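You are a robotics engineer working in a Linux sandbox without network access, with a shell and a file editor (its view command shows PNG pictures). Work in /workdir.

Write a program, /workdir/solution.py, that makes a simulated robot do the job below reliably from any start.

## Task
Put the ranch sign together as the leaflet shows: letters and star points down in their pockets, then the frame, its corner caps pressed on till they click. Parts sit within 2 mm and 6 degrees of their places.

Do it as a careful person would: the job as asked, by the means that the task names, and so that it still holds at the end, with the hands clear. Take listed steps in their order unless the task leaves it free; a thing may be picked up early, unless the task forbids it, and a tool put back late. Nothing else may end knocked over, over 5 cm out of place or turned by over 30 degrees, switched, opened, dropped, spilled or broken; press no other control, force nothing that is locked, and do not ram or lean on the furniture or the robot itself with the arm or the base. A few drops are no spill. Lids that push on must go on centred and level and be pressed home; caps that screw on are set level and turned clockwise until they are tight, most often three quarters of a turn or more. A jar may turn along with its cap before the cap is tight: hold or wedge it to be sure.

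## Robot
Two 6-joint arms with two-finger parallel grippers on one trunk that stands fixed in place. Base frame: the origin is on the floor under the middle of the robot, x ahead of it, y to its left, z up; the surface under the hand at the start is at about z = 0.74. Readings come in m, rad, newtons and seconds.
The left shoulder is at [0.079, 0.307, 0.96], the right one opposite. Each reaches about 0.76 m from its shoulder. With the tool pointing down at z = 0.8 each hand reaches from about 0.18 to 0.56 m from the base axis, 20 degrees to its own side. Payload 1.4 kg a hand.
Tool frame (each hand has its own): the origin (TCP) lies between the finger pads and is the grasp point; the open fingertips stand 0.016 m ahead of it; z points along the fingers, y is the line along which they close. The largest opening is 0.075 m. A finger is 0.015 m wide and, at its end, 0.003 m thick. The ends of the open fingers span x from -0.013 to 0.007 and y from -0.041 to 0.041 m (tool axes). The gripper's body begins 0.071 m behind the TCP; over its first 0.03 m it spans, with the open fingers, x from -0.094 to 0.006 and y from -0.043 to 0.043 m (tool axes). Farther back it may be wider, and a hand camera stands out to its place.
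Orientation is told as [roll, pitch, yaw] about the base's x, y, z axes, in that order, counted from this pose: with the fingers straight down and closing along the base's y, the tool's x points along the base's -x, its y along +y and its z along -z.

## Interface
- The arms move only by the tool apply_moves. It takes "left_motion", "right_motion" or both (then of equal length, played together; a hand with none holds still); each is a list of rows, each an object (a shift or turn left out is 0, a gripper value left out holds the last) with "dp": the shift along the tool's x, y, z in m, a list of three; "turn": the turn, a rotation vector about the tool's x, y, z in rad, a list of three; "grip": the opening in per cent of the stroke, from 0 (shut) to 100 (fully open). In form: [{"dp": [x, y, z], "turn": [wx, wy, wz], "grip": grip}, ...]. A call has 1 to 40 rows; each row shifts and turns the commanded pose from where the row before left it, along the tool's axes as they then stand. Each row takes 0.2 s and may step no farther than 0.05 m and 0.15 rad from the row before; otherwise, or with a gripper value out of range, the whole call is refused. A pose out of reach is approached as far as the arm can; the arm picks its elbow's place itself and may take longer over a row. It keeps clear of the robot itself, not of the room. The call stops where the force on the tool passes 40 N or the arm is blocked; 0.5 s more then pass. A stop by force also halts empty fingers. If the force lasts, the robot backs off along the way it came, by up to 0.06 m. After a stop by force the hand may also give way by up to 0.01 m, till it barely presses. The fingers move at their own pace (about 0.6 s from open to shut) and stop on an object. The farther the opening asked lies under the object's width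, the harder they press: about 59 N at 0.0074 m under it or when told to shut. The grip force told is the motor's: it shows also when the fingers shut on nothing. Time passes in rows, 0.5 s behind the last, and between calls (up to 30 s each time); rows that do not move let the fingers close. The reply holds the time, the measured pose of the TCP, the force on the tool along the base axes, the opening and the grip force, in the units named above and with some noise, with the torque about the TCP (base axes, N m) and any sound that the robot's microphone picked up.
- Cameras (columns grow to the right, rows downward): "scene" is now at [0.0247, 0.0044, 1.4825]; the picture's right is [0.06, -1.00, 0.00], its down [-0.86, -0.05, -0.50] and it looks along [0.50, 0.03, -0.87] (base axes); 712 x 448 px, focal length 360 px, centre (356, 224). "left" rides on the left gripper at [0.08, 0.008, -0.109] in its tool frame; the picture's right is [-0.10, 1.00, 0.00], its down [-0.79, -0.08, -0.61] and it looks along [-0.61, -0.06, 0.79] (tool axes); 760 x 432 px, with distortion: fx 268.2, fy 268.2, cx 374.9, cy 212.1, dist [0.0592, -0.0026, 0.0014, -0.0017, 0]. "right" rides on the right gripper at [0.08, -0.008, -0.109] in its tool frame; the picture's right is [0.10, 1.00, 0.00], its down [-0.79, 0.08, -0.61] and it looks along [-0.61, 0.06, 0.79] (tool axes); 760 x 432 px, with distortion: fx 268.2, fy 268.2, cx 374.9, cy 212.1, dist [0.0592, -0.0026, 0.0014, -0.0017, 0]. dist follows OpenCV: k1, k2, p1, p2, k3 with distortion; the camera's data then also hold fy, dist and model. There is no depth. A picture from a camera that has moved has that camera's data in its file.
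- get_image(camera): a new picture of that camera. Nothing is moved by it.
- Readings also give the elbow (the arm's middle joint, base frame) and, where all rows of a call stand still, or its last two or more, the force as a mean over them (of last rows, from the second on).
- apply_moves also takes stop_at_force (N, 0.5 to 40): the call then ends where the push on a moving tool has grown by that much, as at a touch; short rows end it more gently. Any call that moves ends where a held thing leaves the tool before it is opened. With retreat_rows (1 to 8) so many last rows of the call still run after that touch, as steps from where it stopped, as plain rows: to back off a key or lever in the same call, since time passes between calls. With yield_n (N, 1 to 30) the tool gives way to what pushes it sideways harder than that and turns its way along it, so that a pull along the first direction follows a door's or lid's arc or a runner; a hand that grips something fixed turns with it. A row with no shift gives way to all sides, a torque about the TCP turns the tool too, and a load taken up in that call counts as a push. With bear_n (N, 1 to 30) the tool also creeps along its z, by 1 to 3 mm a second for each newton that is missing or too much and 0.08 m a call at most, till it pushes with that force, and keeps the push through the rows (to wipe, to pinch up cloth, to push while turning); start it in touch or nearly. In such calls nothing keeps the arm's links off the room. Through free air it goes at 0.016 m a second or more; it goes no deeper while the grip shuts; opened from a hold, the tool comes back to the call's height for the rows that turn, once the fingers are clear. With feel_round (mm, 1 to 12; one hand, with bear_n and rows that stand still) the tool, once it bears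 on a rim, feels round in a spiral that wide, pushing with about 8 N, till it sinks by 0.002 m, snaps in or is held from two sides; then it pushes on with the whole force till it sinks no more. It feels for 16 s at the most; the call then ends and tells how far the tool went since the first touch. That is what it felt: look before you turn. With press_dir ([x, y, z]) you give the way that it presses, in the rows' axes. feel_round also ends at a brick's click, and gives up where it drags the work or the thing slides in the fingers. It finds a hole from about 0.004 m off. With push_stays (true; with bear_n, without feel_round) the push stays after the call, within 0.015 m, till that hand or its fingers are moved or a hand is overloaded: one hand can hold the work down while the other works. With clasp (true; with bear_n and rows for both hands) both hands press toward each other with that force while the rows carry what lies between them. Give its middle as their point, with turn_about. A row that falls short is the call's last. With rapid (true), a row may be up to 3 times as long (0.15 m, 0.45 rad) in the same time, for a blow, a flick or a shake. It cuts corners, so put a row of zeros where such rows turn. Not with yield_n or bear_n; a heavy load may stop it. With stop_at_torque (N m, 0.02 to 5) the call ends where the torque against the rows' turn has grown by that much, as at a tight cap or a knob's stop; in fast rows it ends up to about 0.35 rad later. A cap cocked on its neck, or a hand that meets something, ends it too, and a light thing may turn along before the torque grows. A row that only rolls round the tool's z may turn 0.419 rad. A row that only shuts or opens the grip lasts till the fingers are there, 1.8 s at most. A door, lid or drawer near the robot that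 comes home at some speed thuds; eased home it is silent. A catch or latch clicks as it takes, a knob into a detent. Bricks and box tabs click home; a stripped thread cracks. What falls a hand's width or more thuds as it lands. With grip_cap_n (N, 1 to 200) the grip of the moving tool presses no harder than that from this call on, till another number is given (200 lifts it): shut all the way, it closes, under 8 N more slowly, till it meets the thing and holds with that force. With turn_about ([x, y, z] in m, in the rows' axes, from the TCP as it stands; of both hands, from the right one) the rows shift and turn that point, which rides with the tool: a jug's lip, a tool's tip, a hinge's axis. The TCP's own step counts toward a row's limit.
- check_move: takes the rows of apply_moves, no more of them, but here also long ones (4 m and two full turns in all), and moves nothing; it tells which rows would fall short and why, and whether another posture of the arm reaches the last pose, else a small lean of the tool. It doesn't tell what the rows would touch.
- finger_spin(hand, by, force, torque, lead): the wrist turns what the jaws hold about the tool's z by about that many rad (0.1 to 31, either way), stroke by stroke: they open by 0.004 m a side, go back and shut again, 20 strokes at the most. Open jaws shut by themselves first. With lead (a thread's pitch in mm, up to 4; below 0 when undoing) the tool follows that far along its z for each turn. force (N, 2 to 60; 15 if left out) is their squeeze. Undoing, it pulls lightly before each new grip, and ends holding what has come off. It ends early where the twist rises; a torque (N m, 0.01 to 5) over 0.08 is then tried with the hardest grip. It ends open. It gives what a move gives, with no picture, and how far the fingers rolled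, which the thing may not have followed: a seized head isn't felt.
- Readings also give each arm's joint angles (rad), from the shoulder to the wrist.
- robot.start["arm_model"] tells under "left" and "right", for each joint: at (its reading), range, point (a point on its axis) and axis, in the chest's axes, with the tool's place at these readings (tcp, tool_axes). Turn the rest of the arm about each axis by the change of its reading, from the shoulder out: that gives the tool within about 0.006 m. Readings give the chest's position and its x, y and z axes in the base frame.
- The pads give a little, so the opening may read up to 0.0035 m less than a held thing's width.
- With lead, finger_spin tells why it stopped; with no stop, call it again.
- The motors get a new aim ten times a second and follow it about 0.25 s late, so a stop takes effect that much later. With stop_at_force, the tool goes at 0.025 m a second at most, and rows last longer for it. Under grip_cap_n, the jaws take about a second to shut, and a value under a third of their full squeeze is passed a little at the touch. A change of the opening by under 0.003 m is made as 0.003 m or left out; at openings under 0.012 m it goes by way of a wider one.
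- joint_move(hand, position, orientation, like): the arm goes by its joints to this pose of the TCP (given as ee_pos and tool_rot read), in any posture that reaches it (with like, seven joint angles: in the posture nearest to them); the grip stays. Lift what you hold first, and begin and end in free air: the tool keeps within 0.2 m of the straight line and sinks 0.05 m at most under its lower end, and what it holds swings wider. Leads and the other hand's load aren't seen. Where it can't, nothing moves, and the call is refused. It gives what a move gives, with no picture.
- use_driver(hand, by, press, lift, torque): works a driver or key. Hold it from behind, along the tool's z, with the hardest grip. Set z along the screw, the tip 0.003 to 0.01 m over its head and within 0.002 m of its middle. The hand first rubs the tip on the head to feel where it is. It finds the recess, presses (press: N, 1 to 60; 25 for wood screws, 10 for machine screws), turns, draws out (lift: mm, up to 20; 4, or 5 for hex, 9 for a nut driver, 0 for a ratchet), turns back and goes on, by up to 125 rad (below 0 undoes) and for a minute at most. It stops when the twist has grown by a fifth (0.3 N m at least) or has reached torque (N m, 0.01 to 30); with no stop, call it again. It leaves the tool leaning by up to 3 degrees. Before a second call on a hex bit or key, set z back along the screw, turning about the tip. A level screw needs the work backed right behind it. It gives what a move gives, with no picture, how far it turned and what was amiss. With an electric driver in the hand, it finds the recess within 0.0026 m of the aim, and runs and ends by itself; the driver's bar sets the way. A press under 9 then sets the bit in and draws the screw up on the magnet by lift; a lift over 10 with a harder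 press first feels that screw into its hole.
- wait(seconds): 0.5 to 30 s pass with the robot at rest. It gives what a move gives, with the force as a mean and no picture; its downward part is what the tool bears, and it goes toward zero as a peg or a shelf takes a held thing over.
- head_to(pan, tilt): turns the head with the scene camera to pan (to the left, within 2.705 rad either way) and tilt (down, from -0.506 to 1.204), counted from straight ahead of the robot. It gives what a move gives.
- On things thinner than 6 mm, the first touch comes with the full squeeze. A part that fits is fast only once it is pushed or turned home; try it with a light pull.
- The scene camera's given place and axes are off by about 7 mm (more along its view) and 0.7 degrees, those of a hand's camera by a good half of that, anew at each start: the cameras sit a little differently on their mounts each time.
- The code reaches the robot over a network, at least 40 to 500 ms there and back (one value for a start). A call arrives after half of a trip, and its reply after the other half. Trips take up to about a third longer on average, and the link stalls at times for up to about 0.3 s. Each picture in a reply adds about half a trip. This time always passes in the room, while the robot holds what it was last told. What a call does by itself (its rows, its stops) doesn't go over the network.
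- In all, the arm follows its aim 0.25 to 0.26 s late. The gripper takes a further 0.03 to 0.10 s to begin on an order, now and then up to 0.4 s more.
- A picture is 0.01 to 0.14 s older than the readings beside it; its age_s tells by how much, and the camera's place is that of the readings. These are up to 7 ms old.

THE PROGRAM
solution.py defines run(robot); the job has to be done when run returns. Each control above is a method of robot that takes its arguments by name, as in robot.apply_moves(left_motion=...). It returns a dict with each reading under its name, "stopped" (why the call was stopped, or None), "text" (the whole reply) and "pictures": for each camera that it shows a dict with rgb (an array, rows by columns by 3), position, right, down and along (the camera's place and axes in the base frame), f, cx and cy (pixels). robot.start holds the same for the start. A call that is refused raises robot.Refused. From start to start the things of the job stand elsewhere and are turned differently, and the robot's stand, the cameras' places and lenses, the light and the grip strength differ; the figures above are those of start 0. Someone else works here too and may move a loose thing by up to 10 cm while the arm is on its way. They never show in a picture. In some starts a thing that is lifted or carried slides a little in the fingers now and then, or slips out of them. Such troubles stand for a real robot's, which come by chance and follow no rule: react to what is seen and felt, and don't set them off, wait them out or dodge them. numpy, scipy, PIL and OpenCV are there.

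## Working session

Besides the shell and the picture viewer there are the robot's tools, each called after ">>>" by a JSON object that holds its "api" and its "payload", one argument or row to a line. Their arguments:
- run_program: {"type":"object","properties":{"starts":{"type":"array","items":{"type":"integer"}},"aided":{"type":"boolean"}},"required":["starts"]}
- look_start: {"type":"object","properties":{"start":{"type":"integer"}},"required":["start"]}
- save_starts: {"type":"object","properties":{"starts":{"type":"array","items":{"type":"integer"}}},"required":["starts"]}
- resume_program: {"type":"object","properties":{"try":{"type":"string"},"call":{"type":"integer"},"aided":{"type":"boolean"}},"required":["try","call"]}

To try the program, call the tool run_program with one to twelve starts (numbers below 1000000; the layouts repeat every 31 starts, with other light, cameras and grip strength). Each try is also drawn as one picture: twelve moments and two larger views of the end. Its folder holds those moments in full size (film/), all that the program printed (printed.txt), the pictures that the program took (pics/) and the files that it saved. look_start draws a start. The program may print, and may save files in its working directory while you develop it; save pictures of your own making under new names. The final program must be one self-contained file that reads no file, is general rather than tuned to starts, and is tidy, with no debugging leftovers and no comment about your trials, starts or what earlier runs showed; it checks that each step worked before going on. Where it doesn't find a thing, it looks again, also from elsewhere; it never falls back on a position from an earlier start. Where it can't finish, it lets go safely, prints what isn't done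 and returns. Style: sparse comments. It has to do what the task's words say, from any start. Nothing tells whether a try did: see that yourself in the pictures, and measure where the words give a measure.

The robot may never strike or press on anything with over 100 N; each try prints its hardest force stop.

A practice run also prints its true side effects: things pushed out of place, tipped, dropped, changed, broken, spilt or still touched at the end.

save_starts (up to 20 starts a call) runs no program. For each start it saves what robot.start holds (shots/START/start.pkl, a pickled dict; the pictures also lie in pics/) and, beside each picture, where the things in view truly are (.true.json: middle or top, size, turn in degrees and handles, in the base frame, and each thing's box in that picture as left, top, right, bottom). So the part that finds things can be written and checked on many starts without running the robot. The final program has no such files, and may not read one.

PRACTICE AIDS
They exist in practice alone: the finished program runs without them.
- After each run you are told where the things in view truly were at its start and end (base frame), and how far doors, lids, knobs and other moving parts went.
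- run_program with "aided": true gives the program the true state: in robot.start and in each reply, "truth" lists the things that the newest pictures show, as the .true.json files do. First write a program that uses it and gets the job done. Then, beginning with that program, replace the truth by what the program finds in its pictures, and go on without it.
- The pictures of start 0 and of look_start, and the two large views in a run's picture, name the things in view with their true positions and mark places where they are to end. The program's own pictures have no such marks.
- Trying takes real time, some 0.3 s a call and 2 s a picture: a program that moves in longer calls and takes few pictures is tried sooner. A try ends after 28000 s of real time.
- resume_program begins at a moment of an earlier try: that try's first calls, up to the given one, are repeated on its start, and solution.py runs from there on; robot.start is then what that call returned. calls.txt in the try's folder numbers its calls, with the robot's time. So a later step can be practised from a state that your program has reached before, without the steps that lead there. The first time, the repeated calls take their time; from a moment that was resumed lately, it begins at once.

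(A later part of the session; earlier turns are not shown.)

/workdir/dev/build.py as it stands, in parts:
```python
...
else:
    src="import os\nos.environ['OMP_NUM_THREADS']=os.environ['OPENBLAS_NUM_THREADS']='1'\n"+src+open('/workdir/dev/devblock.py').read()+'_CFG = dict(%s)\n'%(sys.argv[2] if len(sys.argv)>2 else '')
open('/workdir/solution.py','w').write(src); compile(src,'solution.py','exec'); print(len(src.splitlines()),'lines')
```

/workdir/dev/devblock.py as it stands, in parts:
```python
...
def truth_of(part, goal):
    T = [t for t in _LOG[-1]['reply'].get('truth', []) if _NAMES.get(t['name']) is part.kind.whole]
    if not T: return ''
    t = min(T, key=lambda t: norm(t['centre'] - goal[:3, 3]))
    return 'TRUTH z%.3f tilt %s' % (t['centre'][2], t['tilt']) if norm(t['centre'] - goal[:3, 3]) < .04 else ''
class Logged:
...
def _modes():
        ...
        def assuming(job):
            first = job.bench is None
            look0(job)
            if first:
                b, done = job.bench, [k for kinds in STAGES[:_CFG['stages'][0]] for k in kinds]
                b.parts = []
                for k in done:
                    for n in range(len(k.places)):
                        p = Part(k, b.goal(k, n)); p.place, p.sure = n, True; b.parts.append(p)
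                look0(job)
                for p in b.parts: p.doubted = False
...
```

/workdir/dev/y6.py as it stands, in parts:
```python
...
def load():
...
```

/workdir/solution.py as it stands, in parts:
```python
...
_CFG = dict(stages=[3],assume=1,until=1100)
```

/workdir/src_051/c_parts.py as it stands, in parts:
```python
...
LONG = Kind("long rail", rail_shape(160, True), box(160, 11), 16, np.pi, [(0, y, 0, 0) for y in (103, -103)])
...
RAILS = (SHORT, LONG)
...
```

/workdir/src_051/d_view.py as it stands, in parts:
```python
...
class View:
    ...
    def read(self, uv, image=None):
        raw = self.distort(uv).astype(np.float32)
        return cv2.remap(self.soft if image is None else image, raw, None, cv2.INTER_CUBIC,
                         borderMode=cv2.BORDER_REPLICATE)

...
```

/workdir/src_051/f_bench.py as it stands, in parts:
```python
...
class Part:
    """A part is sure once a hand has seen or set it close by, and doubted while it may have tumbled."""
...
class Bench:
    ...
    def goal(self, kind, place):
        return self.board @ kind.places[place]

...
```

View /workdir/view/a.png

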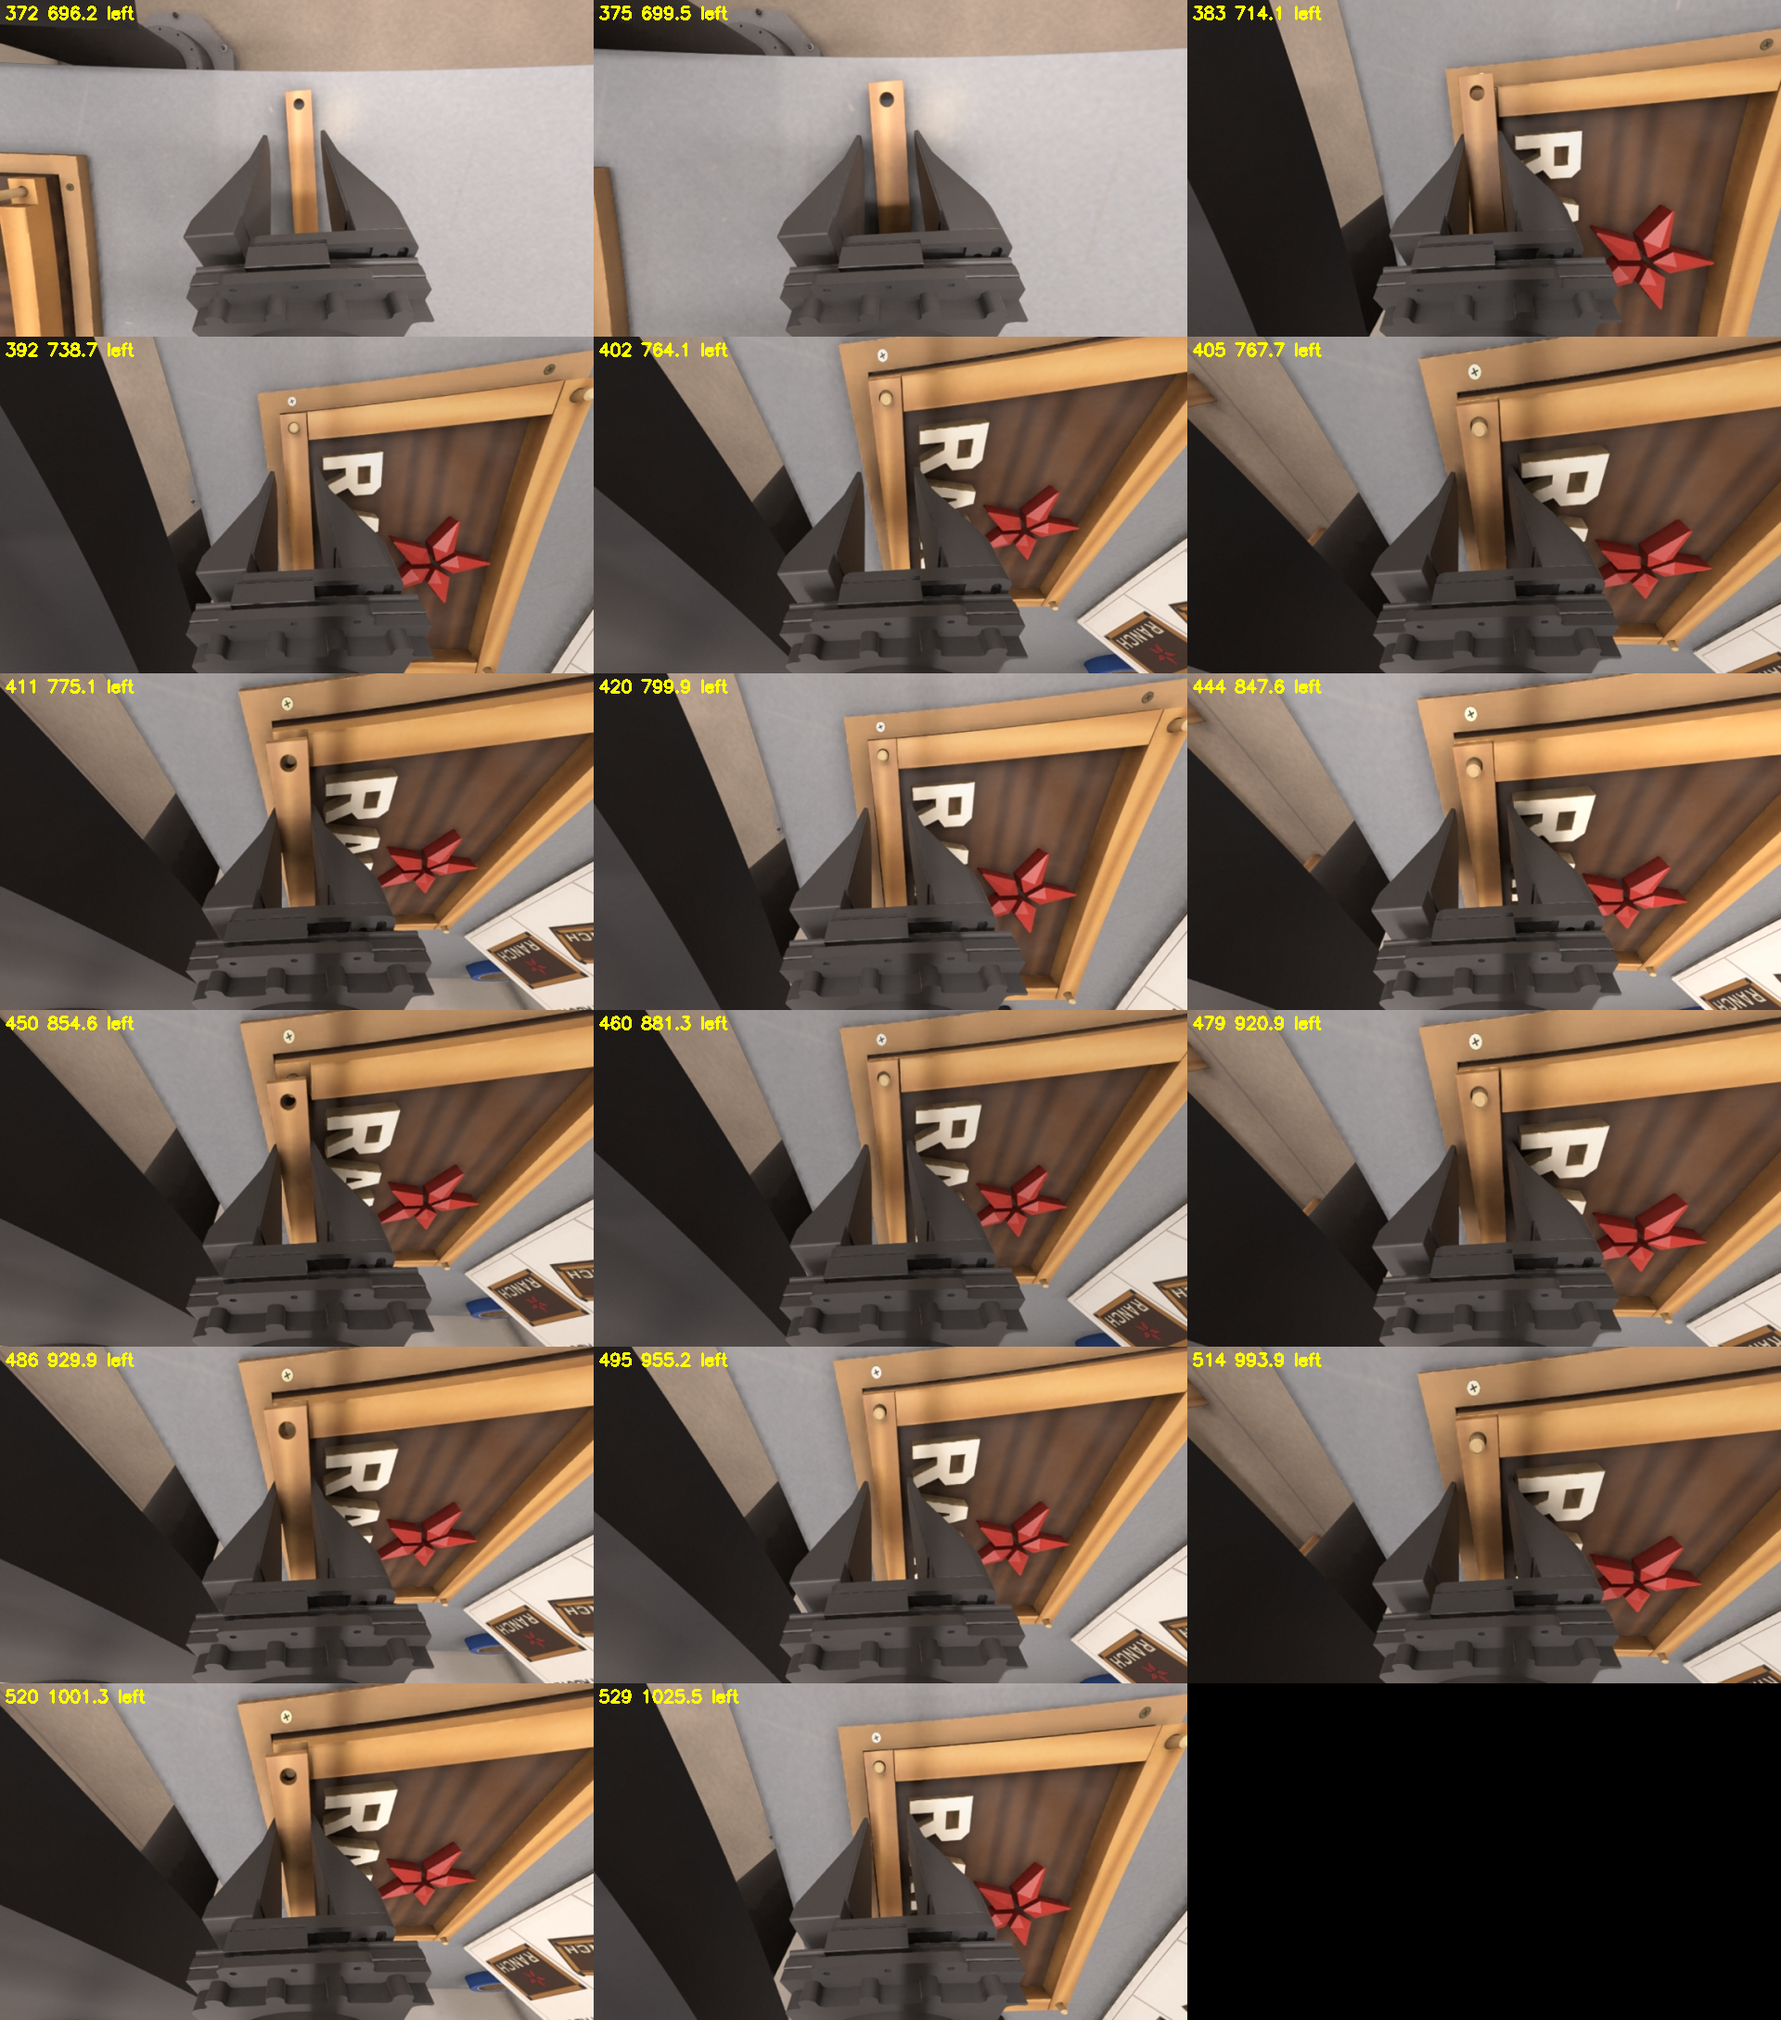

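```bash
cd /workdir/dev; python - <<'E'
s=open('devblock.py').read()
s=s.replace("""                look0(job)
                for p in b.parts: p.doubted = False
""","""                for n in _CFG.get('longs', ()):
                    p = Part(LONG, b.goal(LONG, n)); p.place, p.sure = n, True; b.parts.append(p)
                look0(job)
                for p in b.parts: p.doubted = False
                for n in _CFG.get('fresh', ()):
                    b.parts = [p for p in b.parts if p.kind is not LONG or p.place is not None]
                    p = Part(LONG, b.goal(LONG, n)); p.place, p.sure = n, True; b.parts.append(p)
""")
s=s.replace("""return 'TRUTH z%.3f tilt %s' % (t['centre'][2], t['tilt'])""","""return 'TRUTH z%.4f tilt %s' % (t['centre'][2], t['tilt']) + (' at %.4f %.4f turn %s' % (*t['centre'][:2], t.get('turn', t.get('yaw'))) if part.kind in RAILS else '')""")
open('devblock.py','w').write(s)
import pickle
d=pickle.load(open('/workdir/runs/052_start239/log.pkl','rb'))
print([t for t in d['log'][52]['reply']['truth'] if 'long' in t['name']])
E
python build.py dev "stages=[3],assume=1,longs=[0],fresh=[1],until=1000"; cat ../src/e_arm.py
```

```text
[{'name': 'long frame rail', 'centre': [0.489, 0.15, 0.766], 'size': [0.32, 0.022, 0.016], 'yaw': -90.0, 'tilt': 0, 'foot_top_z': [0.758, 0.774]}, {'name': 'long frame rail', 'centre': [0.283, 0.149, 0.766], 'size': [0.32, 0.022, 0.016], 'yaw': -90.0, 'tilt': 0, 'foot_top_z': [0.758, 0.774]}]
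2398 lines


# ---------------------------------------------------------------- arms

DOWN = np.diag([-1.0, 1, -1])
UPPER, FORE, BEND, WRIST = 0.264, np.hypot(0.245, 0.06), np.arctan2(0.06, 0.245), 0.074
GRIP = np.array([0.044, 0, 0.1663])
JOINT_LOW = np.array([-1.9, -1.5, 0.0, -1.53, -1.53, -2.05])
JOINT_HIGH = np.array([1.9, 2.05, 2.75, 1.53, 1.53, 2.05])
STROKE, CEILING = 0.075, 0.795


def tool(p, heading=0.0, lean=0.0, bank=0.0):
    return pose(rz(heading) @ rx(bank) @ ry(-lean) @ DOWN, p)


def forward(q):
    """The tool's pose seen from the shoulder, and gravity's torque on each joint."""
    a, s, e, w, v, r = q
    pitch = np.pi - s - e - w
    elbow = UPPER * np.sin(s)
    wrist = elbow + FORE * np.sin(s + e - BEND)
    hub = np.array([0.02 + wrist + WRIST * np.sin(pitch), 0,
                    UPPER * np.cos(s) + FORE * np.cos(s + e - BEND) - WRIST * np.cos(pitch)])
    link = ry(-pitch)
    R = link @ rx(v) @ DOWN @ rz(r)
    arm = R @ (0.009, 0, 0.056)
    hand, twist = hub[0] - 0.02 + arm[0], np.array([-arm[1], arm[0], 0])
    load = 9.8 * np.array([0, 0.65 * elbow + 0.55 * (elbow + wrist) + 1.3 * hand,
                           0.55 * (wrist - elbow) + 1.3 * (hand - elbow), 1.3 * (hand - wrist),
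                           1.3 * twist @ link[:, 0], 1.3 * twist @ R[:, 2]])
    return pose(rz(a) @ R, rz(a) @ (hub + R @ GRIP)), load


def backward(T):
    """Joint angles for tool poses seen from the shoulder, and how much reach is left (m)."""
    R = T[..., :3, :3]
    x, y, z = np.moveaxis(T[..., :3, 3] - R @ GRIP, -1, 0)
    a = np.arctan2(y, x)
    c, s = np.cos(a)[..., None], np.sin(a)[..., None]
    out, side = c * R[..., 0, :] + s * R[..., 1, :], c * R[..., 1, :] - s * R[..., 0, :]
    pitch = np.arctan2(out[..., 2], -R[..., 2, 2])
    x, z = np.hypot(x, y) - 0.02 - WRIST * np.sin(pitch), z + WRIST * np.cos(pitch)
    fold = np.arccos(np.clip((x * x + z * z - UPPER ** 2 - FORE ** 2) / (2 * UPPER * FORE), -1, 1))
    lift = np.arctan2(x, z) - np.arctan2(FORE * np.sin(fold), UPPER + FORE * np.cos(fold))
    q = [a, lift, fold + BEND, np.pi - pitch - lift - fold - BEND, np.arcsin(side[..., 2].clip(-1, 1)),
         np.arctan2(side[..., 0], side[..., 1])]
    return np.stack(q, -1), UPPER + FORE - np.hypot(x, z)


class Trouble(Exception):
    """A step that went wrong."""


class Link:
    """The robot and its newest readings."""

    def __init__(self, robot):
        self.robot, self.now, self.clicked = robot, robot.start, False

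    def call(self, name, **args):
        try:
            self.now = getattr(self.robot, name)(**args)
        except self.robot.Refused as refusal:
            raise Trouble(refusal) from None
        self.clicked |= any(word in str(self.now.get("heard")) for word in ("snap", "click"))
        return self.now

    def picture(self, camera):
        return View(self.robot.get_image(camera=camera)["pictures"][camera])


class Body:
    """Where an arm truly is, given its joint readings: a Kalman filter fed by the hand's camera.

    The state holds joint offsets, joint flex, the shoulder's place, the lens's place on the hand,
    a remainder that holds only near the present posture, and the place of the part to be taken.
    """

    FLEX = np.array([0, 0.0005, 0.001, 0.008, 0.008, 0.008])
    REST = spread(0.7, 0.7, 0.7, 0.2, 0.2, 0.2)
    NOISE = spread(0.12, 0.12, 0.12, 0.04, 0.04, 0.04)

    def __init__(self, sign):
        self.shoulder, self.lens = np.array([0.06, 0.3 * sign, 0.96]), lens_place(sign)
        self.z = np.r_[np.zeros(6), self.FLEX, np.zeros(18)]
        self.P = np.diag(np.r_[np.full(6, 0.03), 0.7 * self.FLEX + 1e-6, 0.012, 0.012, 0.001,
                               spread(2.3, 2.3, 4.5, 0.25, 0.25, 0.25), self.REST, np.ones(3)] ** 2)
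        self.q, self.spot = np.zeros(6), np.eye(4)

    def hand(self, q, z=None):
        z = self.z if z is None else z
        T = forward(q + z[:6] + z[6:12] * forward(q)[1])[0]
        T[:3, 3] += self.shoulder + z[12:15]
        return T @ to_pose(z[21:27])

    def mount(self, z=None):
        return self.lens @ to_pose((self.z if z is None else z)[15:21])

    def camera(self, z=None):
        return self.hand(self.q, z) @ self.mount(z)

    def mark(self, T, sigma):
        self.spot, self.z[27:], self.P[27:], self.P[:, 27:] = T, 0, 0, 0
        self.P[27:, 27:] = np.diag(sigma[[0, 1, 5]] ** 2)

    def marked(self, z=None):
        x, y, yaw = (self.z if z is None else z)[27:]
        return self.spot @ flat(x, y, 0, yaw)

    def rough(self, T):
        """Readings and spare reach for any number of true tool poses."""
        q, slack = backward(shift(*-(self.shoulder + self.z[12:15])) @ T @ inv(to_pose(self.z[21:27])))
        q = q - self.z[:6]
        return q, np.minimum(slack, (UPPER + FORE) * (1 - np.cos((q[..., 2] - BEND) / 2)))

    def readings(self, T):
        q = aim = self.rough(T)[0]
        for _ in range(2):
            q = aim - self.z[6:12] * forward(q)[1]
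        return q

    def arrive(self, q):
        keep = np.exp(-norm(q - self.q) / 0.8)
        fade = np.r_[np.ones(21), np.full(6, keep), np.ones(3)]
        self.q, self.z, self.P = q, self.z * fade, self.P * np.outer(fade, fade)
        self.P[21:27, 21:27] += np.diag((1 - keep ** 2) * self.REST ** 2 + self.NOISE ** 2)

    def slopes(self, seen):
        """How the pose that seen(state) gives changes with the state."""
        back = inv(seen(self.z))
        return np.array([to_vec(back @ seen(self.z + d)) for d in 1e-5 * np.eye(len(self.z))]).T / 1e-5

    def doubt(self, seen):
        J = self.slopes(seen)
        return J @ self.P @ J.T

    def learn(self, seen, found, noise):
        before = self.z
        for _ in range(3):
            J = self.slopes(seen)
            gain = self.P @ J.T @ np.linalg.inv(J @ self.P @ J.T + noise)
            miss = to_vec(inv(seen(self.z)) @ found)
            self.z = before + gain @ (miss + J @ (self.z - before))
            if norm(miss) < 0.01:
                break
        self.P = self.P - gain @ J @ self.P
        self.P = (self.P + self.P.T) / 2


class Arm:
    """Moves one arm between true poses. The motors' aim leads each joint by its friction and its load."""

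    FRICTION = np.array([4.3, 3, 1.5, 3, 5.5, 5.5]) * 0.001
    DRAG = np.array([0, 1.42, 1.35, 4.7, 0, 0]) * 0.001
    SAG = np.array([0, -0.2, -0.55, -1.2, 0, 0]) * 0.001
    STIFFNESS = np.array([80.0, 80, 80, 10, 10, 10])

    def __init__(self, link, side):
        self.link, self.side, self.sign = link, side, 1 if side == "left" else -1
        self.body, self.held, self.grasp, self.taken = Body(self.sign), None, None, None
        self.take_readings()
        self.rest()

    def rest(self):
        self.aim = self.goal = self.body.q
        self.told, self.play, self.load, self.trim = forward(self.aim)[0], np.zeros(6), np.zeros(6), (0, 0)

    def reading(self, name):
        return self.link.now[self.side + "_" + name]

    def take_readings(self):
        R = Rotation.from_euler("xyz", self.reading("tool_rot")).as_matrix() @ DOWN
        self.body.arrive(backward(pose(R, self.reading("ee_pos") - self.body.shoulder))[0])
        self.width = self.reading("gripper_width")

    @property
    def at(self):
        return self.body.hand(self.body.q)

    def picture(self):
        view = self.link.picture(self.side)
        self.body.arrive(backward(shift(*-self.body.shoulder) @ view.told @ inv(self.body.lens))[0])
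        return view

    def send(self, aims, opening=None, **options):
        """Plays joint aims, a row each."""
        rows = []
        for aim in np.clip(aims, JOINT_LOW + 0.01, JOINT_HIGH - 0.01):
            A, B = self.told, forward(aim)[0]
            step = to_vec(inv(A) @ B)
            n = int(max(norm(step[:3]) / 0.049, norm(step[3:]) / 0.148)) + 1
            for k in range(1, n + 1):
                step = to_vec(inv(self.told) @ between(A, B, k / n)).round(4)
                rows.append({"dp": step[:3].tolist(), "turn": step[3:].tolist()})
                self.told = self.told @ to_pose(step)
            self.aim = aim
        if opening is not None:
            rows[0]["grip"] = float(np.clip(100 * opening / STROKE, 0, 100))
        for k in range(0, len(rows), 40):
            stopped = self.link.call("apply_moves", **{self.side + "_motion": rows[k:k + 40]}, **options)["stopped"]
            self.take_readings()
            if stopped:
                self.rest()
                raise Trouble(stopped)

    def follow(self, path, loads=None, opening=None, trim=(0, 0), **options):
        """Goes through these joint readings, with these torques to spare for what the hand pushes on."""
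        aims = []
        for q, load in zip(path, np.zeros((len(path), 6)) if loads is None else loads):
            self.play, self.goal, self.load = np.clip(self.play + (q - self.goal) / 0.001, -1, 1), q, load
            weight = forward(q)[1]
            friction = self.FRICTION + self.DRAG * np.abs(weight - load) + trim[1]
            aims.append(q + trim[0] + self.SAG * weight + self.play * friction + load / self.STIFFNESS)
        self.trim = trim
        self.send(aims + aims[-1:], opening, **options)
        keep_rest(self, len(path))  #DEV

    def line(self, A, B, pace):
        """Readings along a straight line, slowing toward its end."""
        w = to_vec(inv(A) @ B)
        n = int(np.ceil(max(norm(w[:3]) / pace, norm(w[3:]) / 0.13, 1e-6)))
        parts = list(np.arange(1, n + 1) / n)
        if norm(w[:3]) > 0.008:
            parts[-1:] = [1 - 0.35 / n, 1]
        return [self.body.readings(between(A, B, s)) for s in parts]

    def go(self, T, pace=0.015, **options):
        self.follow(self.line(self.at, T, pace), **options)

    def settle(self, T, share=0.7):
        """Comes down to T once more, allowing for where the joints came to rest; load and friction share the blame."""
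        miss, self.goal = share * (self.goal - self.body.q), self.body.q
        friction = np.clip(miss / 2, -0.006, 0.006)
        path = [self.body.readings(shift(z=z) @ T) for z in (0.006, 0.007, 0.004, 0.0015, 0)]
        self.follow(path, trim=(self.trim[0] + miss - friction, self.trim[1] + friction * self.play))

    def lower(self, T, point, height=0.02, leeway=0.0035):
        """Comes straight down to T, once this point of the tool stands right over its place."""
        above = shift(z=height) @ T
        self.go(above)
        note('over', ((apply(self.at, point) - apply(above, point)) * 1e3).round(1), end=' ')  #DEV
        if norm((apply(self.at, point) - apply(above, point))[:2]) > leeway:
            self.settle(above)
        self.go(T, trim=self.trim)

    def land(self, T, point):
        """Brings this point of the tool to where it is at the pose T, and tells how far off it stays."""
        for k in range(4):
            miss = apply(self.at, point) - apply(T, point)
            note('miss', (miss * 1e3).round(1), end=' ')  #DEV
            if k == 3 or norm(miss) < 0.0024 + 0.0005 * k:
                return norm(miss)
            if miss[2] > 0.005:
                self.lower(T, point, miss[2] + 0.004, 0)
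            else:
                self.settle(T, 0.7 / (1 + k))

    def work(self, steps, **options):
        """Plays steps of (rows, the tool's pose, a force to push with, the point of the tool that pushes)."""
        path, loads, last, before = [], [], self.body.hand(self.goal), self.load
        for rows, T, force, point in steps:
            q = self.body.readings(T)
            moves = np.array([apply(self.body.hand(q + d), point) for d in 1e-5 * np.eye(6)])
            load = (moves - apply(self.body.hand(q), point)) @ force / 1e-5
            for s in np.arange(1, rows + 1) / rows:
                path.append(self.body.readings(between(last, T, s)))
                loads.append(before + s * (load - before))
            last, before = T, load
        self.follow(path, loads, **options)

    def jump(self, T):
        """Goes by the robot's own joint move, which also sets its commanded pose anew."""
        aim = self.body.readings(T)
        told = forward(aim)[0]
        self.link.call("joint_move", hand=self.side, position=(told[:3, 3] + self.body.shoulder).tolist(),
                       orientation=Rotation.from_matrix(told[:3, :3] @ DOWN).as_euler("xyz").tolist())
        self.take_readings()
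        self.rest()
        self.aim, self.goal, self.told = aim, aim, told

    def grip(self, opening, force=200):
        """Works the jaws, with most of the lead taken off the joints so that they don't creep."""
        if np.abs(self.play).max() > 0.5:
            self.play = 0.35 * self.play
            self.follow([self.goal], [self.load], trim=self.trim)
        self.send([self.aim], opening, grip_cap_n=force)

    def travel(self, T, blocks, opening=None):
        """Rises, swings over by the joints and round what stands tall, and comes down at T."""
        body, here = self.body, self.at
        points = HAND_POINTS + HAND_OPENS * max(self.width, opening or 0)
        if self.held:
            points = np.vstack([points, apply(self.grasp, self.held.shape.V)])

        def lifted(A):
            return shift(z=max(0.0, CEILING - apply(A, points)[:, 2].min())) @ A

        def swing(stops):
            poses = [stops[0]]
            for A, B in zip(stops, stops[1:]):
                a, b = body.readings(A), body.readings(B)
                n = int(np.ceil(max(norm(A[:3, 3] - B[:3, 3]) / 0.04, np.abs(b - a).max() / 0.12,
                                    norm(to_vec(inv(A) @ B)[3:]) / 0.13, 1)))
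                poses += [lifted(body.hand(a + (b - a) * s)) for s in np.arange(1, n + 1) / n]
            X = np.array([apply(A, points) for A in poses])
            gaps = np.min([block.gap(X).min(1) for block in blocks if block.top > CEILING], 0)
            steps = np.arange(len(poses))
            wanted = np.minimum(np.minimum(gaps[0] + 0.004 * steps, gaps[-1] + 0.004 * steps[::-1]), 0.025)
            return 1000 * max((wanted - gaps).max() - 0.002, 0), poses

        start, end, rng = lifted(here), lifted(T), np.random.default_rng(0)
        tight, poses = swing([start, end])
        a, b = body.readings(start), body.readings(end)
        for k in range(80):
            if not tight and (k == 0 or k > 20):
                break
            via = body.hand(a + (b - a) * np.repeat(rng.random(2), 3))
            via = lifted(shift(*rng.uniform((-0.15, -0.1, 0), (0.08, 0.1, 0.06))) @ via)
            if np.isfinite(strain(self, via)):
                tight, poses = min((tight, poses), swing([start, via, end]), key=lambda way: 3 * way[0] + len(way[1]))
        if k: note('(via', k, round(tight, 1), ')', end=' ')  #DEV
        path = self.line(here, start, 0.025) if start[2, 3] > here[2, 3] + MM else []
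        path += [body.readings(A) for A in poses[1:-1] + [between(poses[-2], end, 0.65), end]]
        if end[2, 3] > T[2, 3] + MM:
            path += self.line(end, T, 0.02)
        self.follow(path, None, opening)
        off = to_vec(inv(T) @ self.at)
        if norm(off[:3]) > 0.008 or norm(off[3:]) > 0.03:
            note('(resync', mmdeg(inv(T) @ self.at), ')')  #DEV
            self.jump(T)
```

>>> {"api": "resume_program", "payload": {
  "try": "051_start239",
  "call": 395,
  "aided": true
}}

```text
start 239: the program ran to its end; ended at 875 s after 70 calls; force stops 0; side effects: none; picture: runs/053_start239/film.png
truly, at the start (base frame, m): wooden r letter middle [0.295, -0.266, 0.749], turned -54.0 degrees; wooden a letter middle [0.495, -0.088, 0.749], turned -10.0 degrees; wooden n letter middle [0.453, -0.192, 0.749], turned 73.0 degrees; wooden c letter middle [0.362, -0.163, 0.749], turned -59.0 degrees; wooden h letter middle [0.379, -0.27, 0.749], turned 3.0 degrees; star point middle [0.222, -0.062, 0.751], turned -79.0 degrees; star point middle [0.2, 0.047, 0.751], turned -54.0 degrees; star point middle [0.519, -0.284, 0.751], turned -94.0 degrees; star point middle [0.55, 0.002, 0.751], turned 148.0 degrees; star point middle [0.523, -0.196, 0.751], turned -4.0 degrees; short frame rail middle [0.458, 0.41, 0.748], turned 14.0 degrees; long frame rail middle [0.44, 0.491, 0.748], turned 0.0 degrees; short frame rail middle [0.335, 0.621, 0.748], turned 2.0 degrees; long frame rail middle [0.349, 0.548, 0.748], turned 5.0 degrees; corner cap middle [0.225, -0.193, 0.748], turned -87.0 degrees; corner cap middle [0.291, -0.078, 0.748], turned 166.0 degrees
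truly, at the end (base frame, m): wooden r letter middle [0.332, 0.251, 0.762], turned -90.0 degrees; wooden a letter middle [0.331, 0.2, 0.762], turned -90.0 degrees; wooden n letter middle [0.331, 0.149, 0.762], turned 90.0 degrees; wooden c letter middle [0.331, 0.098, 0.762], turned -90.0 degrees; wooden h letter middle [0.332, 0.047, 0.762], turned -91.0 degrees; star point middle [0.425, 0.122, 0.764], turned -162.0 degrees; star point middle [0.424, 0.177, 0.764], turned -18.0 degrees; star point middle [0.392, 0.167, 0.764], turned 54.0 degrees; star point middle [0.445, 0.15, 0.764], turned -90.0 degrees; star point middle [0.392, 0.132, 0.764], turned 125.0 degrees; short frame rail middle [0.386, 0.0, 0.766], turned 0.0 degrees; long frame rail middle [0.489, 0.15, 0.766], turned -90.0 degrees; short frame rail middle [0.385, 0.299, 0.766], turned 0.0 degrees; long frame rail middle [0.282, 0.149, 0.766], turned -90.0 degrees; corner cap middle [0.225, -0.193, 0.748], turned -87.0 degrees; corner cap middle [0.291, -0.078, 0.748], turned 166.0 degrees
```

```bash
cd /workdir; cat runs/053_start239/out.txt; python - <<'E'
import pickle
d=pickle.load(open('/workdir/runs/053_start239/log.pkl','rb'))
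last=None
for n,l in enumerate(d['log'],1):
    t=[(t['centre'],t['yaw'],t['tilt'],t['foot_top_z']) for t in l['reply'].get('truth',[]) if 'long' in t['name'] and t['centre'][0]<.4]
    if t and t!=last: print(n,l['name'],t); last=t
E
```

```text
look [0.372 0.164] 15 2 True [('long rail', 0.6, False), ('star point', 0.6, False), ('star point', 0.6, False), ('short rail', 0.59, False), ('star point', 0.58, False), ('long rail', 0.53, False)]
look [0.372 0.164] 18 2 True [('cap', 0.88, True), ('cap', 0.87, True), ('cap', 0.86, True), ('cap', 0.84, True), ('long rail', 0.58, True)]
#8 b0.73/1852 d18.9 #10 b0.57/1570 d1.4 #12 b0.56/988 d1.2 #14 b0.55/1120 d2.1 calibrated left 4
#16 b0.71/954 d1.6 s0.56/555 rise -0.3 inspected long rail 1 1
#18 b0.50/458 d2.6 s0.56/519 rise -1.0 inspected long rail 1 1
#20 b0.72/1102 d2.5 s0.91/336 rise 6.5 inspected long rail 0 1
#22 b0.55/1248 d1.9 s0.62/485 rise 12.5 inspected long rail 0 1
LOOSE long rail TRUTH z0.7750 tilt 3 at 0.2800 0.1490 turn -91.0
780 EXAMINE long rail [0.269 0.163] (via 21 0 ) #24 b0.58/973 d0.7 r [(np.float64(0.64), 0), (np.float64(0.41), 12), (np.float64(0.39), 11), (np.float64(0.2), 11)] lean 0.86 3 is 0 TRUTH z0.7750 tilt 3 at 0.2800 0.1490 turn -91.0
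786 long rail right lean 0 to 1 #27 b0.61/800 d18.2 #29 b0.71/1387 d6.2 #31 b0.70/1087 d4.1 #33 b0.65/1144 d1.2 calibrated right 4
#35 b0.58/975 d0.8 r [(np.float64(0.61), 0), (np.float64(0.43), 12), (np.float64(0.27), 11), (np.float64(0.2), 11)] lean 0.67 4 #37 b0.61/1186 d0.6 p0.91/309 [12.3 0. -0.4] over [-0.4 0. -0.6] #40 p0.53/126 [0. 0. 0.] miss [-2.4 -2.5 -3.3] miss [1.6 0.1 0.4] w-0.1 w-0.5 
  try 0 #47 b0.63/1259 d1.5 h0.74 [ 1. 0. -3.3 -0.1 2.2 0. ] (-7.0 1.4 0.5) (-2.5 0.1 0.4) S(1.5 1.5 -5.6) (0.7 -0.0 -10.8) (0.3 0.3 -9.3) (-0.7 -1.0 -14.7) end [-0.8 -1.3 0.3 -0.2 0.6 -0.1] HOME
#57 b0.60/1308 d1.0 s0.87/260 rise -1.0   LEFT True TRUTH z0.7660 tilt 0 at 0.2820 0.1490 turn -90.0
#59 b0.47/808 d1.8 s0.51/451 rise -0.4 inspected long rail 1 1
#61 b0.67/1418 d0.6 s0.27/134 rise 0.3 inspected long rail 0 1
#63 b0.68/1214 d1.9 s0.90/303 rise 0.2 inspected long rail 1 1
#65 b0.65/1378 d1.4 s0.79/570 rise 3.1 inspected long rail 0 1
#67 b0.58/823 d1.9 s0.45/305 rise 0.6 inspected long rail 1 1
#69 b0.47/991 d1.5 s0.51/562 rise 0.2 inspected long rail 1 1

real 201 cpu 19 clock 875.3
1 joint_move [([0.28, 0.149, 0.775], -91.0, 3, [0.758, 0.792])]
43 apply_moves [([0.281, 0.149, 0.775], -91.0, 4, [0.758, 0.792])]
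45 apply_moves [([0.28, 0.148, 0.791], -91.0, 4, [0.774, 0.809])]
46 apply_moves [([0.279, 0.14, 0.809], -90.0, 5, [0.787, 0.831])]
48 apply_moves [([0.28, 0.142, 0.799], -90.0, 6, [0.773, 0.825])]
49 apply_moves [([0.282, 0.146, 0.801], -90.0, 7, [0.773, 0.829])]
50 apply_moves [([0.283, 0.149, 0.793], -90.0, 7, [0.767, 0.82])]
51 apply_moves [([0.283, 0.149, 0.776], -90.0, 2, [0.762, 0.791])]
52 apply_moves [([0.283, 0.15, 0.768], -90.0, 1, [0.758, 0.778])]
53 apply_moves [([0.282, 0.149, 0.766], -90.0, 1, [0.758, 0.775])]
55 apply_moves [([0.282, 0.149, 0.766], -90.0, 0, [0.758, 0.774])]
```

```bash
cd /workdir; for r in runs/03[5-9]_* runs/04[0-9]_*; do f=$r/out.txt; [ -f $f ] && echo $r $(grep -c 'long rail.* to [01]' $f) loose $(grep -c 'LOOSE long' $f) short $(grep -c 'LOOSE short' $f) tamp $(grep -c TAMP $f); done | awk '$2>0 || $6>0'; grep -h -A2 TAMP runs/*/out.txt | cut -c1-260 | head -40; for r in runs/051*; do echo $r $(awk '{t=$2} END{print t}' $r/calls.txt); done; cat src/d_view.py | sed -n 1,200p
```

```text
runs/035_start211 2 loose 0 short 0 tamp 0
runs/035_start25 2 loose 0 short 0 tamp 0
runs/036_start13 3 loose 0 short 0 tamp 0
runs/036_start2 3 loose 0 short 0 tamp 0
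runs/036_start25 3 loose 0 short 0 tamp 0
runs/036_start9 3 loose 0 short 0 tamp 0
runs/041_start211 3 loose 0 short 0 tamp 0
runs/042_start230 2 loose 0 short 0 tamp 0
runs/042_start231 2 loose 0 short 0 tamp 0
runs/042_start232 2 loose 0 short 0 tamp 0
runs/042_start233 2 loose 0 short 0 tamp 0
runs/042_start234 2 loose 0 short 0 tamp 0
runs/042_start235 2 loose 0 short 0 tamp 0
runs/042_start237 2 loose 0 short 0 tamp 0
runs/049_start200 2 loose 0 short 0 tamp 0
runs/049_start205 4 loose 1 short 0 tamp 0
runs/049_start216 2 loose 0 short 0 tamp 0
175 TAMP left 0 [-0.4 4.2 0. 0. 0. 0.8] #87 b0.77/976 d2.0 TRUTH z0.766 tilt 0
#92 b0.66/1164 d1.1 s0.62/619 rise -0.2 inspected long rail 1 1
#94 b0.65/1127 d2.5 s0.59/541 rise -2.5 inspected long rail 1 1
--
283 TAMP left 40 [-2. 6.5 0. 0. 0. 0.1] #126 b0.57/338 d0.7 TRUTH z0.770 tilt 2
#131 b0.53/595 d1.9 s0.63/608 rise 8.6 inspected long rail 0 1
#133 b0.43/455 d2.1 s0.64/652 rise 7.0 inspected long rail 0 1
--
311 TAMP left 40 [-1.9 5.6 0. 0. 0. 0. ] #137 b0.56/339 d2.6 TRUTH z0.766 tilt 0
#142 b0.66/753 d1.8 s0.54/517 rise -0.2 inspected long rail 1 1
#144 b0.50/536 d2.5 s0.41/412 rise -0.0 inspected long rail 1 1
--
712 TAMP left 0 [0.4 1.5 0. 0. 0. 0.1] #319 b0.64/1293 d1.1 TRUTH z0.770 tilt 7
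#324 b0.67/1316 d0.9 s0.88/470 rise 10.8 inspected long rail 0 1
#327 b0.45/1029 d0.2 s0.83/778 rise 9.8 inspected long rail 0 1
--
754 TAMP left 0 [2.6 2.5 0. 0. 0. 0.3] #332 b0.62/1278 d0.9 TRUTH z0.770 tilt 7
#337 b0.67/1332 d1.0 s0.89/504 rise 11.0 inspected long rail 0 1
#340 b0.46/1024 d0.2 s0.74/693 rise 9.4 inspected long rail 0 1
--
952 TAMP left 0 [-1. 2.9 0. 0. 0. -0.4] #385 b0.62/1130 d1.3 TRUTH z0.770 tilt 7
#390 b0.50/878 d1.4 s0.66/626 rise 10.6 inspected long rail 0 1
#392 b0.55/1139 d1.5 s0.67/681 rise 9.5 inspected long rail 0 1
--
984 TAMP left 0 [-0.8 3.1 0. 0. 0. -0.3] #396 b0.64/1159 d1.0 TRUTH z0.770 tilt 7
#401 b0.51/892 d1.1 s0.67/634 rise 10.7 inspected long rail 0 1
#403 b0.55/1132 d1.5 s0.64/646 rise 9.5 inspected long rail 0 1
runs/051_start238 1019.5
runs/051_start239 1297.6
runs/051_start240 851.4
runs/051_start241 1025.6
runs/051_start242 1031.0
runs/051_start243 1036.0


# ---------------------------------------------------------------- pictures

FINE = 4
HALF = 3
NEAR = 0.012
VIVID = np.float32(2 * np.eye(3) - 1 / 3)


def clip_near(P):
    out = []
    for a, b in zip(P, np.roll(P, -1, 0)):
        if a[2] >= NEAR:
            out.append(a)
        if (a[2] >= NEAR) != (b[2] >= NEAR):
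            out.append(a + (b - a) * (NEAR - a[2]) / (b[2] - a[2]))
    return np.array(out)


class Fit:
    """A fitted pose, with its covariance, the share of its edges that were seen, and their number.

    Its merit, for choosing among fits, also weighs each edge point by how much it alone pins the pose down.
    """

    def __init__(self, T, cov=None, share=0.0, count=0, merit=0.0):
        self.T, self.cov, self.share, self.count, self.merit = T, cov, share, count, merit


class View:
    """A picture in which shapes are fitted by their edges. Poses are in the camera's frame."""

    def __init__(self, pic):
        self.rgb = np.asarray(pic["rgb"], np.float32)
        self.soft = cv2.GaussianBlur(self.rgb, (0, 0), 0.6) @ VIVID
        self.h, self.w = self.rgb.shape[:2]
        self.f, self.c = pic["f"], np.array([pic["cx"], pic["cy"]])
        self.dist = np.array(pic.get("dist", np.zeros(5)), float)
        self.told = tidy(pose(np.array([pic["right"], pic["down"], pic["along"]]).T, pic["position"]))
        self.even = self.read(np.stack(np.meshgrid(np.arange(self.w), np.arange(self.h)), -1), self.rgb)

    def project(self, X):
        return X[..., :2] / np.maximum(X[..., 2:], 1e-4) * self.f + self.c

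    def distort(self, uv):
        x, y = np.moveaxis((uv - self.c) / self.f, -1, 0)
        k1, k2, p1, p2, k3 = self.dist
        r = np.minimum(x * x + y * y, 9)
        g = 1 + r * (k1 + r * (k2 + r * k3))
        return np.stack([x * g + 2 * p1 * x * y + p2 * (r + 2 * x * x),
                         y * g + p1 * (r + 2 * y * y) + 2 * p2 * x * y], -1) * self.f + self.c

    def read(self, uv, image=None):
        raw = self.distort(uv).astype(np.float32)
        return cv2.remap(self.soft if image is None else image, raw, None, cv2.INTER_CUBIC,
                         borderMode=cv2.BORDER_REPLICATE)

    def inside(self, uv, edge=2):
        raw = self.distort(uv)
        return ((raw >= edge) & (raw <= (self.w - 1 - edge, self.h - 1 - edge))).all(-1)

    def paint(self, items):
        """Face numbers, FINE times finer than the picture; later items cover earlier ones."""
        ids = np.zeros((self.h * FINE, self.w * FINE), np.uint16)
        firsts, colours, first = [], [np.array([[140.0, 135, 128]])], 1
        for shape, T in items:
            X, eye = apply(T, shape.V), inv(T)[:3, 3]
            uv = self.project(X)
            fine = np.round(((uv + 0.5) * FINE - 0.5).clip(-1e5, 1e5) * 16).astype(np.int32)
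            away = shape.centres - eye
            front = (away * shape.normals).sum(1) < 0
            for f in np.lexsort((-(away ** 2).sum(1), shape.layers)):
                if not front[f]:
                    continue
                loops = []
                for loop in shape.faces[f][0]:
                    if X[loop, 2].min() >= NEAR:
                        loops.append(fine[loop])
                    elif X[loop, 2].max() > NEAR:
                        cut = self.project(clip_near(X[loop]))
                        loops.append(np.round(((cut + 0.5) * FINE - 0.5) * 16).astype(np.int32))
                if loops:
                    cv2.fillPoly(ids, loops, int(first + f), cv2.LINE_8, 4)
            firsts.append(first)
            colours.append(shape.colours)
            first += len(shape.faces)
        return ids, firsts + [first], np.vstack(colours)

    def tint(self, ids, colours, uv, trust):
        """The faces' colours as this picture shows them round the points uv."""
        small, near = ids[FINE // 2::FINE, FINE // 2::FINE], np.zeros((self.h, self.w), np.uint8)
        near[uv[:, 1].astype(int).clip(0, self.h - 1), uv[:, 0].astype(int).clip(0, self.w - 1)] = 1
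        cross = cv2.getStructuringElement(cv2.MORPH_CROSS, (3, 3))
        pure = (cv2.erode(small, cross) == cv2.dilate(small, cross)) & (cv2.dilate(near, np.ones((15, 15))) > 0)
        k, seen = small[pure], self.even[pure]
        n = np.bincount(k, minlength=len(colours))[:, None]
        total = np.stack([np.bincount(k, seen[:, c], len(colours)) for c in range(3)], 1)
        colours = colours + trust * (total - n * colours) / (n + 12)
        if n[0] > 50:
            colours[0] = np.median(seen[k == 0], 0)
        return colours

    def edge_points(self, shape, T, gap):
        eye = inv(T)[:3, 3]
        front = ((shape.centres - eye) * shape.normals).sum(1) < 0
        a, b, f, g = shape.edges.T
        live = np.flatnonzero(np.where(shape.soft, front[f] != front[g], front[f] | front[g]))
        A, B = shape.V[a[live]], shape.V[b[live]]
        depth = np.maximum(apply(T, (A + B) / 2)[:, 2], 0.1)
        n = np.maximum(np.linalg.norm(B - A, axis=1) * self.f / depth / gap, 1).astype(int)
        e = np.repeat(np.arange(len(live)), n)
        s = (np.arange(n.sum()) - np.repeat(np.cumsum(n) - n, n) + 0.5) / n[e]
        return live[e], A[e] + (B - A)[e] * s[:, None], (B - A)[e]

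    def measure(self, items, moving, reach, gap, trust):
        """Slides the painted profile of each edge point across the picture and scores each shift."""
        ids, firsts, colours = self.paint(items)
        rows = []
        for k in moving:
            shape, T = items[k]
            edge, P, along = self.edge_points(shape, T, gap)
            rows.append(np.c_[apply(T, P), along @ T[:3, :3].T, shape.edges[edge, 2:] + firsts[k]])
        rows = np.vstack(rows)
        rows = rows[(rows[:, 2] > 0.03) & self.inside(self.project(rows[:, :3]), 5)]
        if len(rows) < 6:
            return None
        X = rows[:, :3]
        uv = self.project(X)
        colours = self.tint(ids, colours, uv, trust) @ VIVID
        t = self.project(X + 0.01 * rows[:, 3:6]) - uv
        t /= np.linalg.norm(t, axis=1, keepdims=True) + 1e-12
        n = t[:, ::-1] * (1, -1)

        def grid(across):
            return (uv[:, None, None] + n[:, None, None] * across[:, None, None]
                    + t[:, None, None] * np.array([-1.0, 0, 1])[:, None])

        across = np.arange(-(HALF + 1) * 4, (HALF + 1) * 4 + 1) / 4
        fine = np.round((grid(across) + 0.5) * FINE - 0.5).astype(int)
        faces = ids[fine[..., 1].clip(0, self.h * FINE - 1), fine[..., 0].clip(0, self.w * FINE - 1)]
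        middle = faces[:, np.abs(across) <= 0.5, 1]
        keep = ((middle == rows[:, 6:7]) | (middle == rows[:, 7:8])).any(1)
        model, m = colours[faces].mean(2), len(across) // 2
        model[:, m - 1], model[:, m + 1] = model[:, m - 2], model[:, m + 2]
        model[:, m] = (model[:, m - 2] + model[:, m + 2]) / 2
        model = 4 * gaussian_filter1d(model, 4 * 0.95, axis=1, order=1, mode="nearest")[:, 4:-4:2]
        taper = np.cos(np.linspace(-1.2, 1.2, model.shape[1]))[:, None] ** 2
        power = (model ** 2 * taper).sum((1, 2))
        keep &= power > 40
        if keep.sum() < 6:
            return None
        X, uv, n, t, model, power = (v[keep] for v in (X, uv, n, t, model, power))
        spots = grid(np.arange(-(reach + HALF) * 2 - 1, (reach + HALF) * 2 + 2) / 2)
        seen = self.read(spots.reshape(len(X), -1, 2)).reshape(len(X), -1, 3, 3).mean(2)
        seen = np.lib.stride_tricks.sliding_window_view(seen[:, 2:] - seen[:, :-2], model.shape[1], axis=1)
        dot = np.einsum("jdck,jkc->jd", seen, (model * taper).astype(np.float32))
        own = np.einsum("jdck,jdck,k->jd", seen, seen, taper[:, 0].astype(np.float32))
        score = dot / np.sqrt(power[:, None] * (own + 0.04 * power[:, None] + 25))
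        return X, n, score.clip(0, 1) ** 2, dot / np.sqrt(power[:, None])

    def slopes(self, X, n, frame):
        """How far each edge point moves across its edge as the frame shifts and turns."""
        z = X[:, 2:]
        g = np.c_[n, -(n * X[:, :2]).sum(1, keepdims=True) / z] * self.f / z
        g = g @ frame[:3, :3]
        return np.c_[g, np.cross(apply(inv(frame), X), g)]

    @staticmethod
    def peaks(score, strength, expect, width):
        reach = (score.shape[1] - 1) / 4
        at = np.arange(score.shape[1]) / 2 - reach
        top = np.zeros(score.shape, bool)
        top[:, 1:-1] = (strength[:, 1:-1] >= strength[:, :-2]) & (strength[:, 1:-1] > strength[:, 2:])
        k = (top * score * np.exp(-0.5 * ((at - expect[:, None]) / width) ** 2)).argmax(1).clip(1, len(at) - 2)
        j = np.arange(len(k))
        a, b, c = strength[j, k - 1], strength[j, k], strength[j, k + 1]
        off = at[k] + (0.25 * (a - c) / np.minimum(a - 2 * b + c, -1e-6)).clip(-0.5, 0.5)
        return off, score[j, k] * top[j, k], b

    def fit(self, items, moving, frame, sigma, reaches=(6, 3, 2), gap=4.0):
        """Moves the items numbered in moving, which ride on frame, onto their edges in the picture."""
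        items, total, rng, frame = list(items), np.zeros(6), np.random.default_rng(0), tidy(frame)
        info = np.diag(1 / sigma ** 2) if sigma.ndim == 1 else np.linalg.inv(sigma)
        root, start, result = np.linalg.cholesky(np.linalg.inv(info)), frame, Fit(frame)
        for turn, reach in enumerate(reaches):
            found = self.measure(items, moving, reach, gap * (1 + (reach > 8)), 1 if turn and reach <= 3 else 0.3)
            if found is None:
                return Fit(frame)
            X, n, score, strength = found
            J, step = self.slopes(X, n, frame), np.zeros(6)
            if reach > 4:
                step = self.search(J, score, reach, root * (1 if turn == 0 else 0.4), rng)
            for width in (2.0, 1.2, 0.8, 0.6):
                off, quality, contrast = self.peaks(score, strength, J @ step, 1.5 * width)
                miss = off - J @ step
                w = quality ** 2 / (0.16 + (4 / np.maximum(contrast, 1)) ** 2) / (1 + (miss / width) ** 2) ** 2 / 2
                H = J.T * w @ J + info
                step = np.linalg.solve(H, J.T * w @ off - info @ total)
            move = frame @ to_pose(step) @ inv(frame)
```

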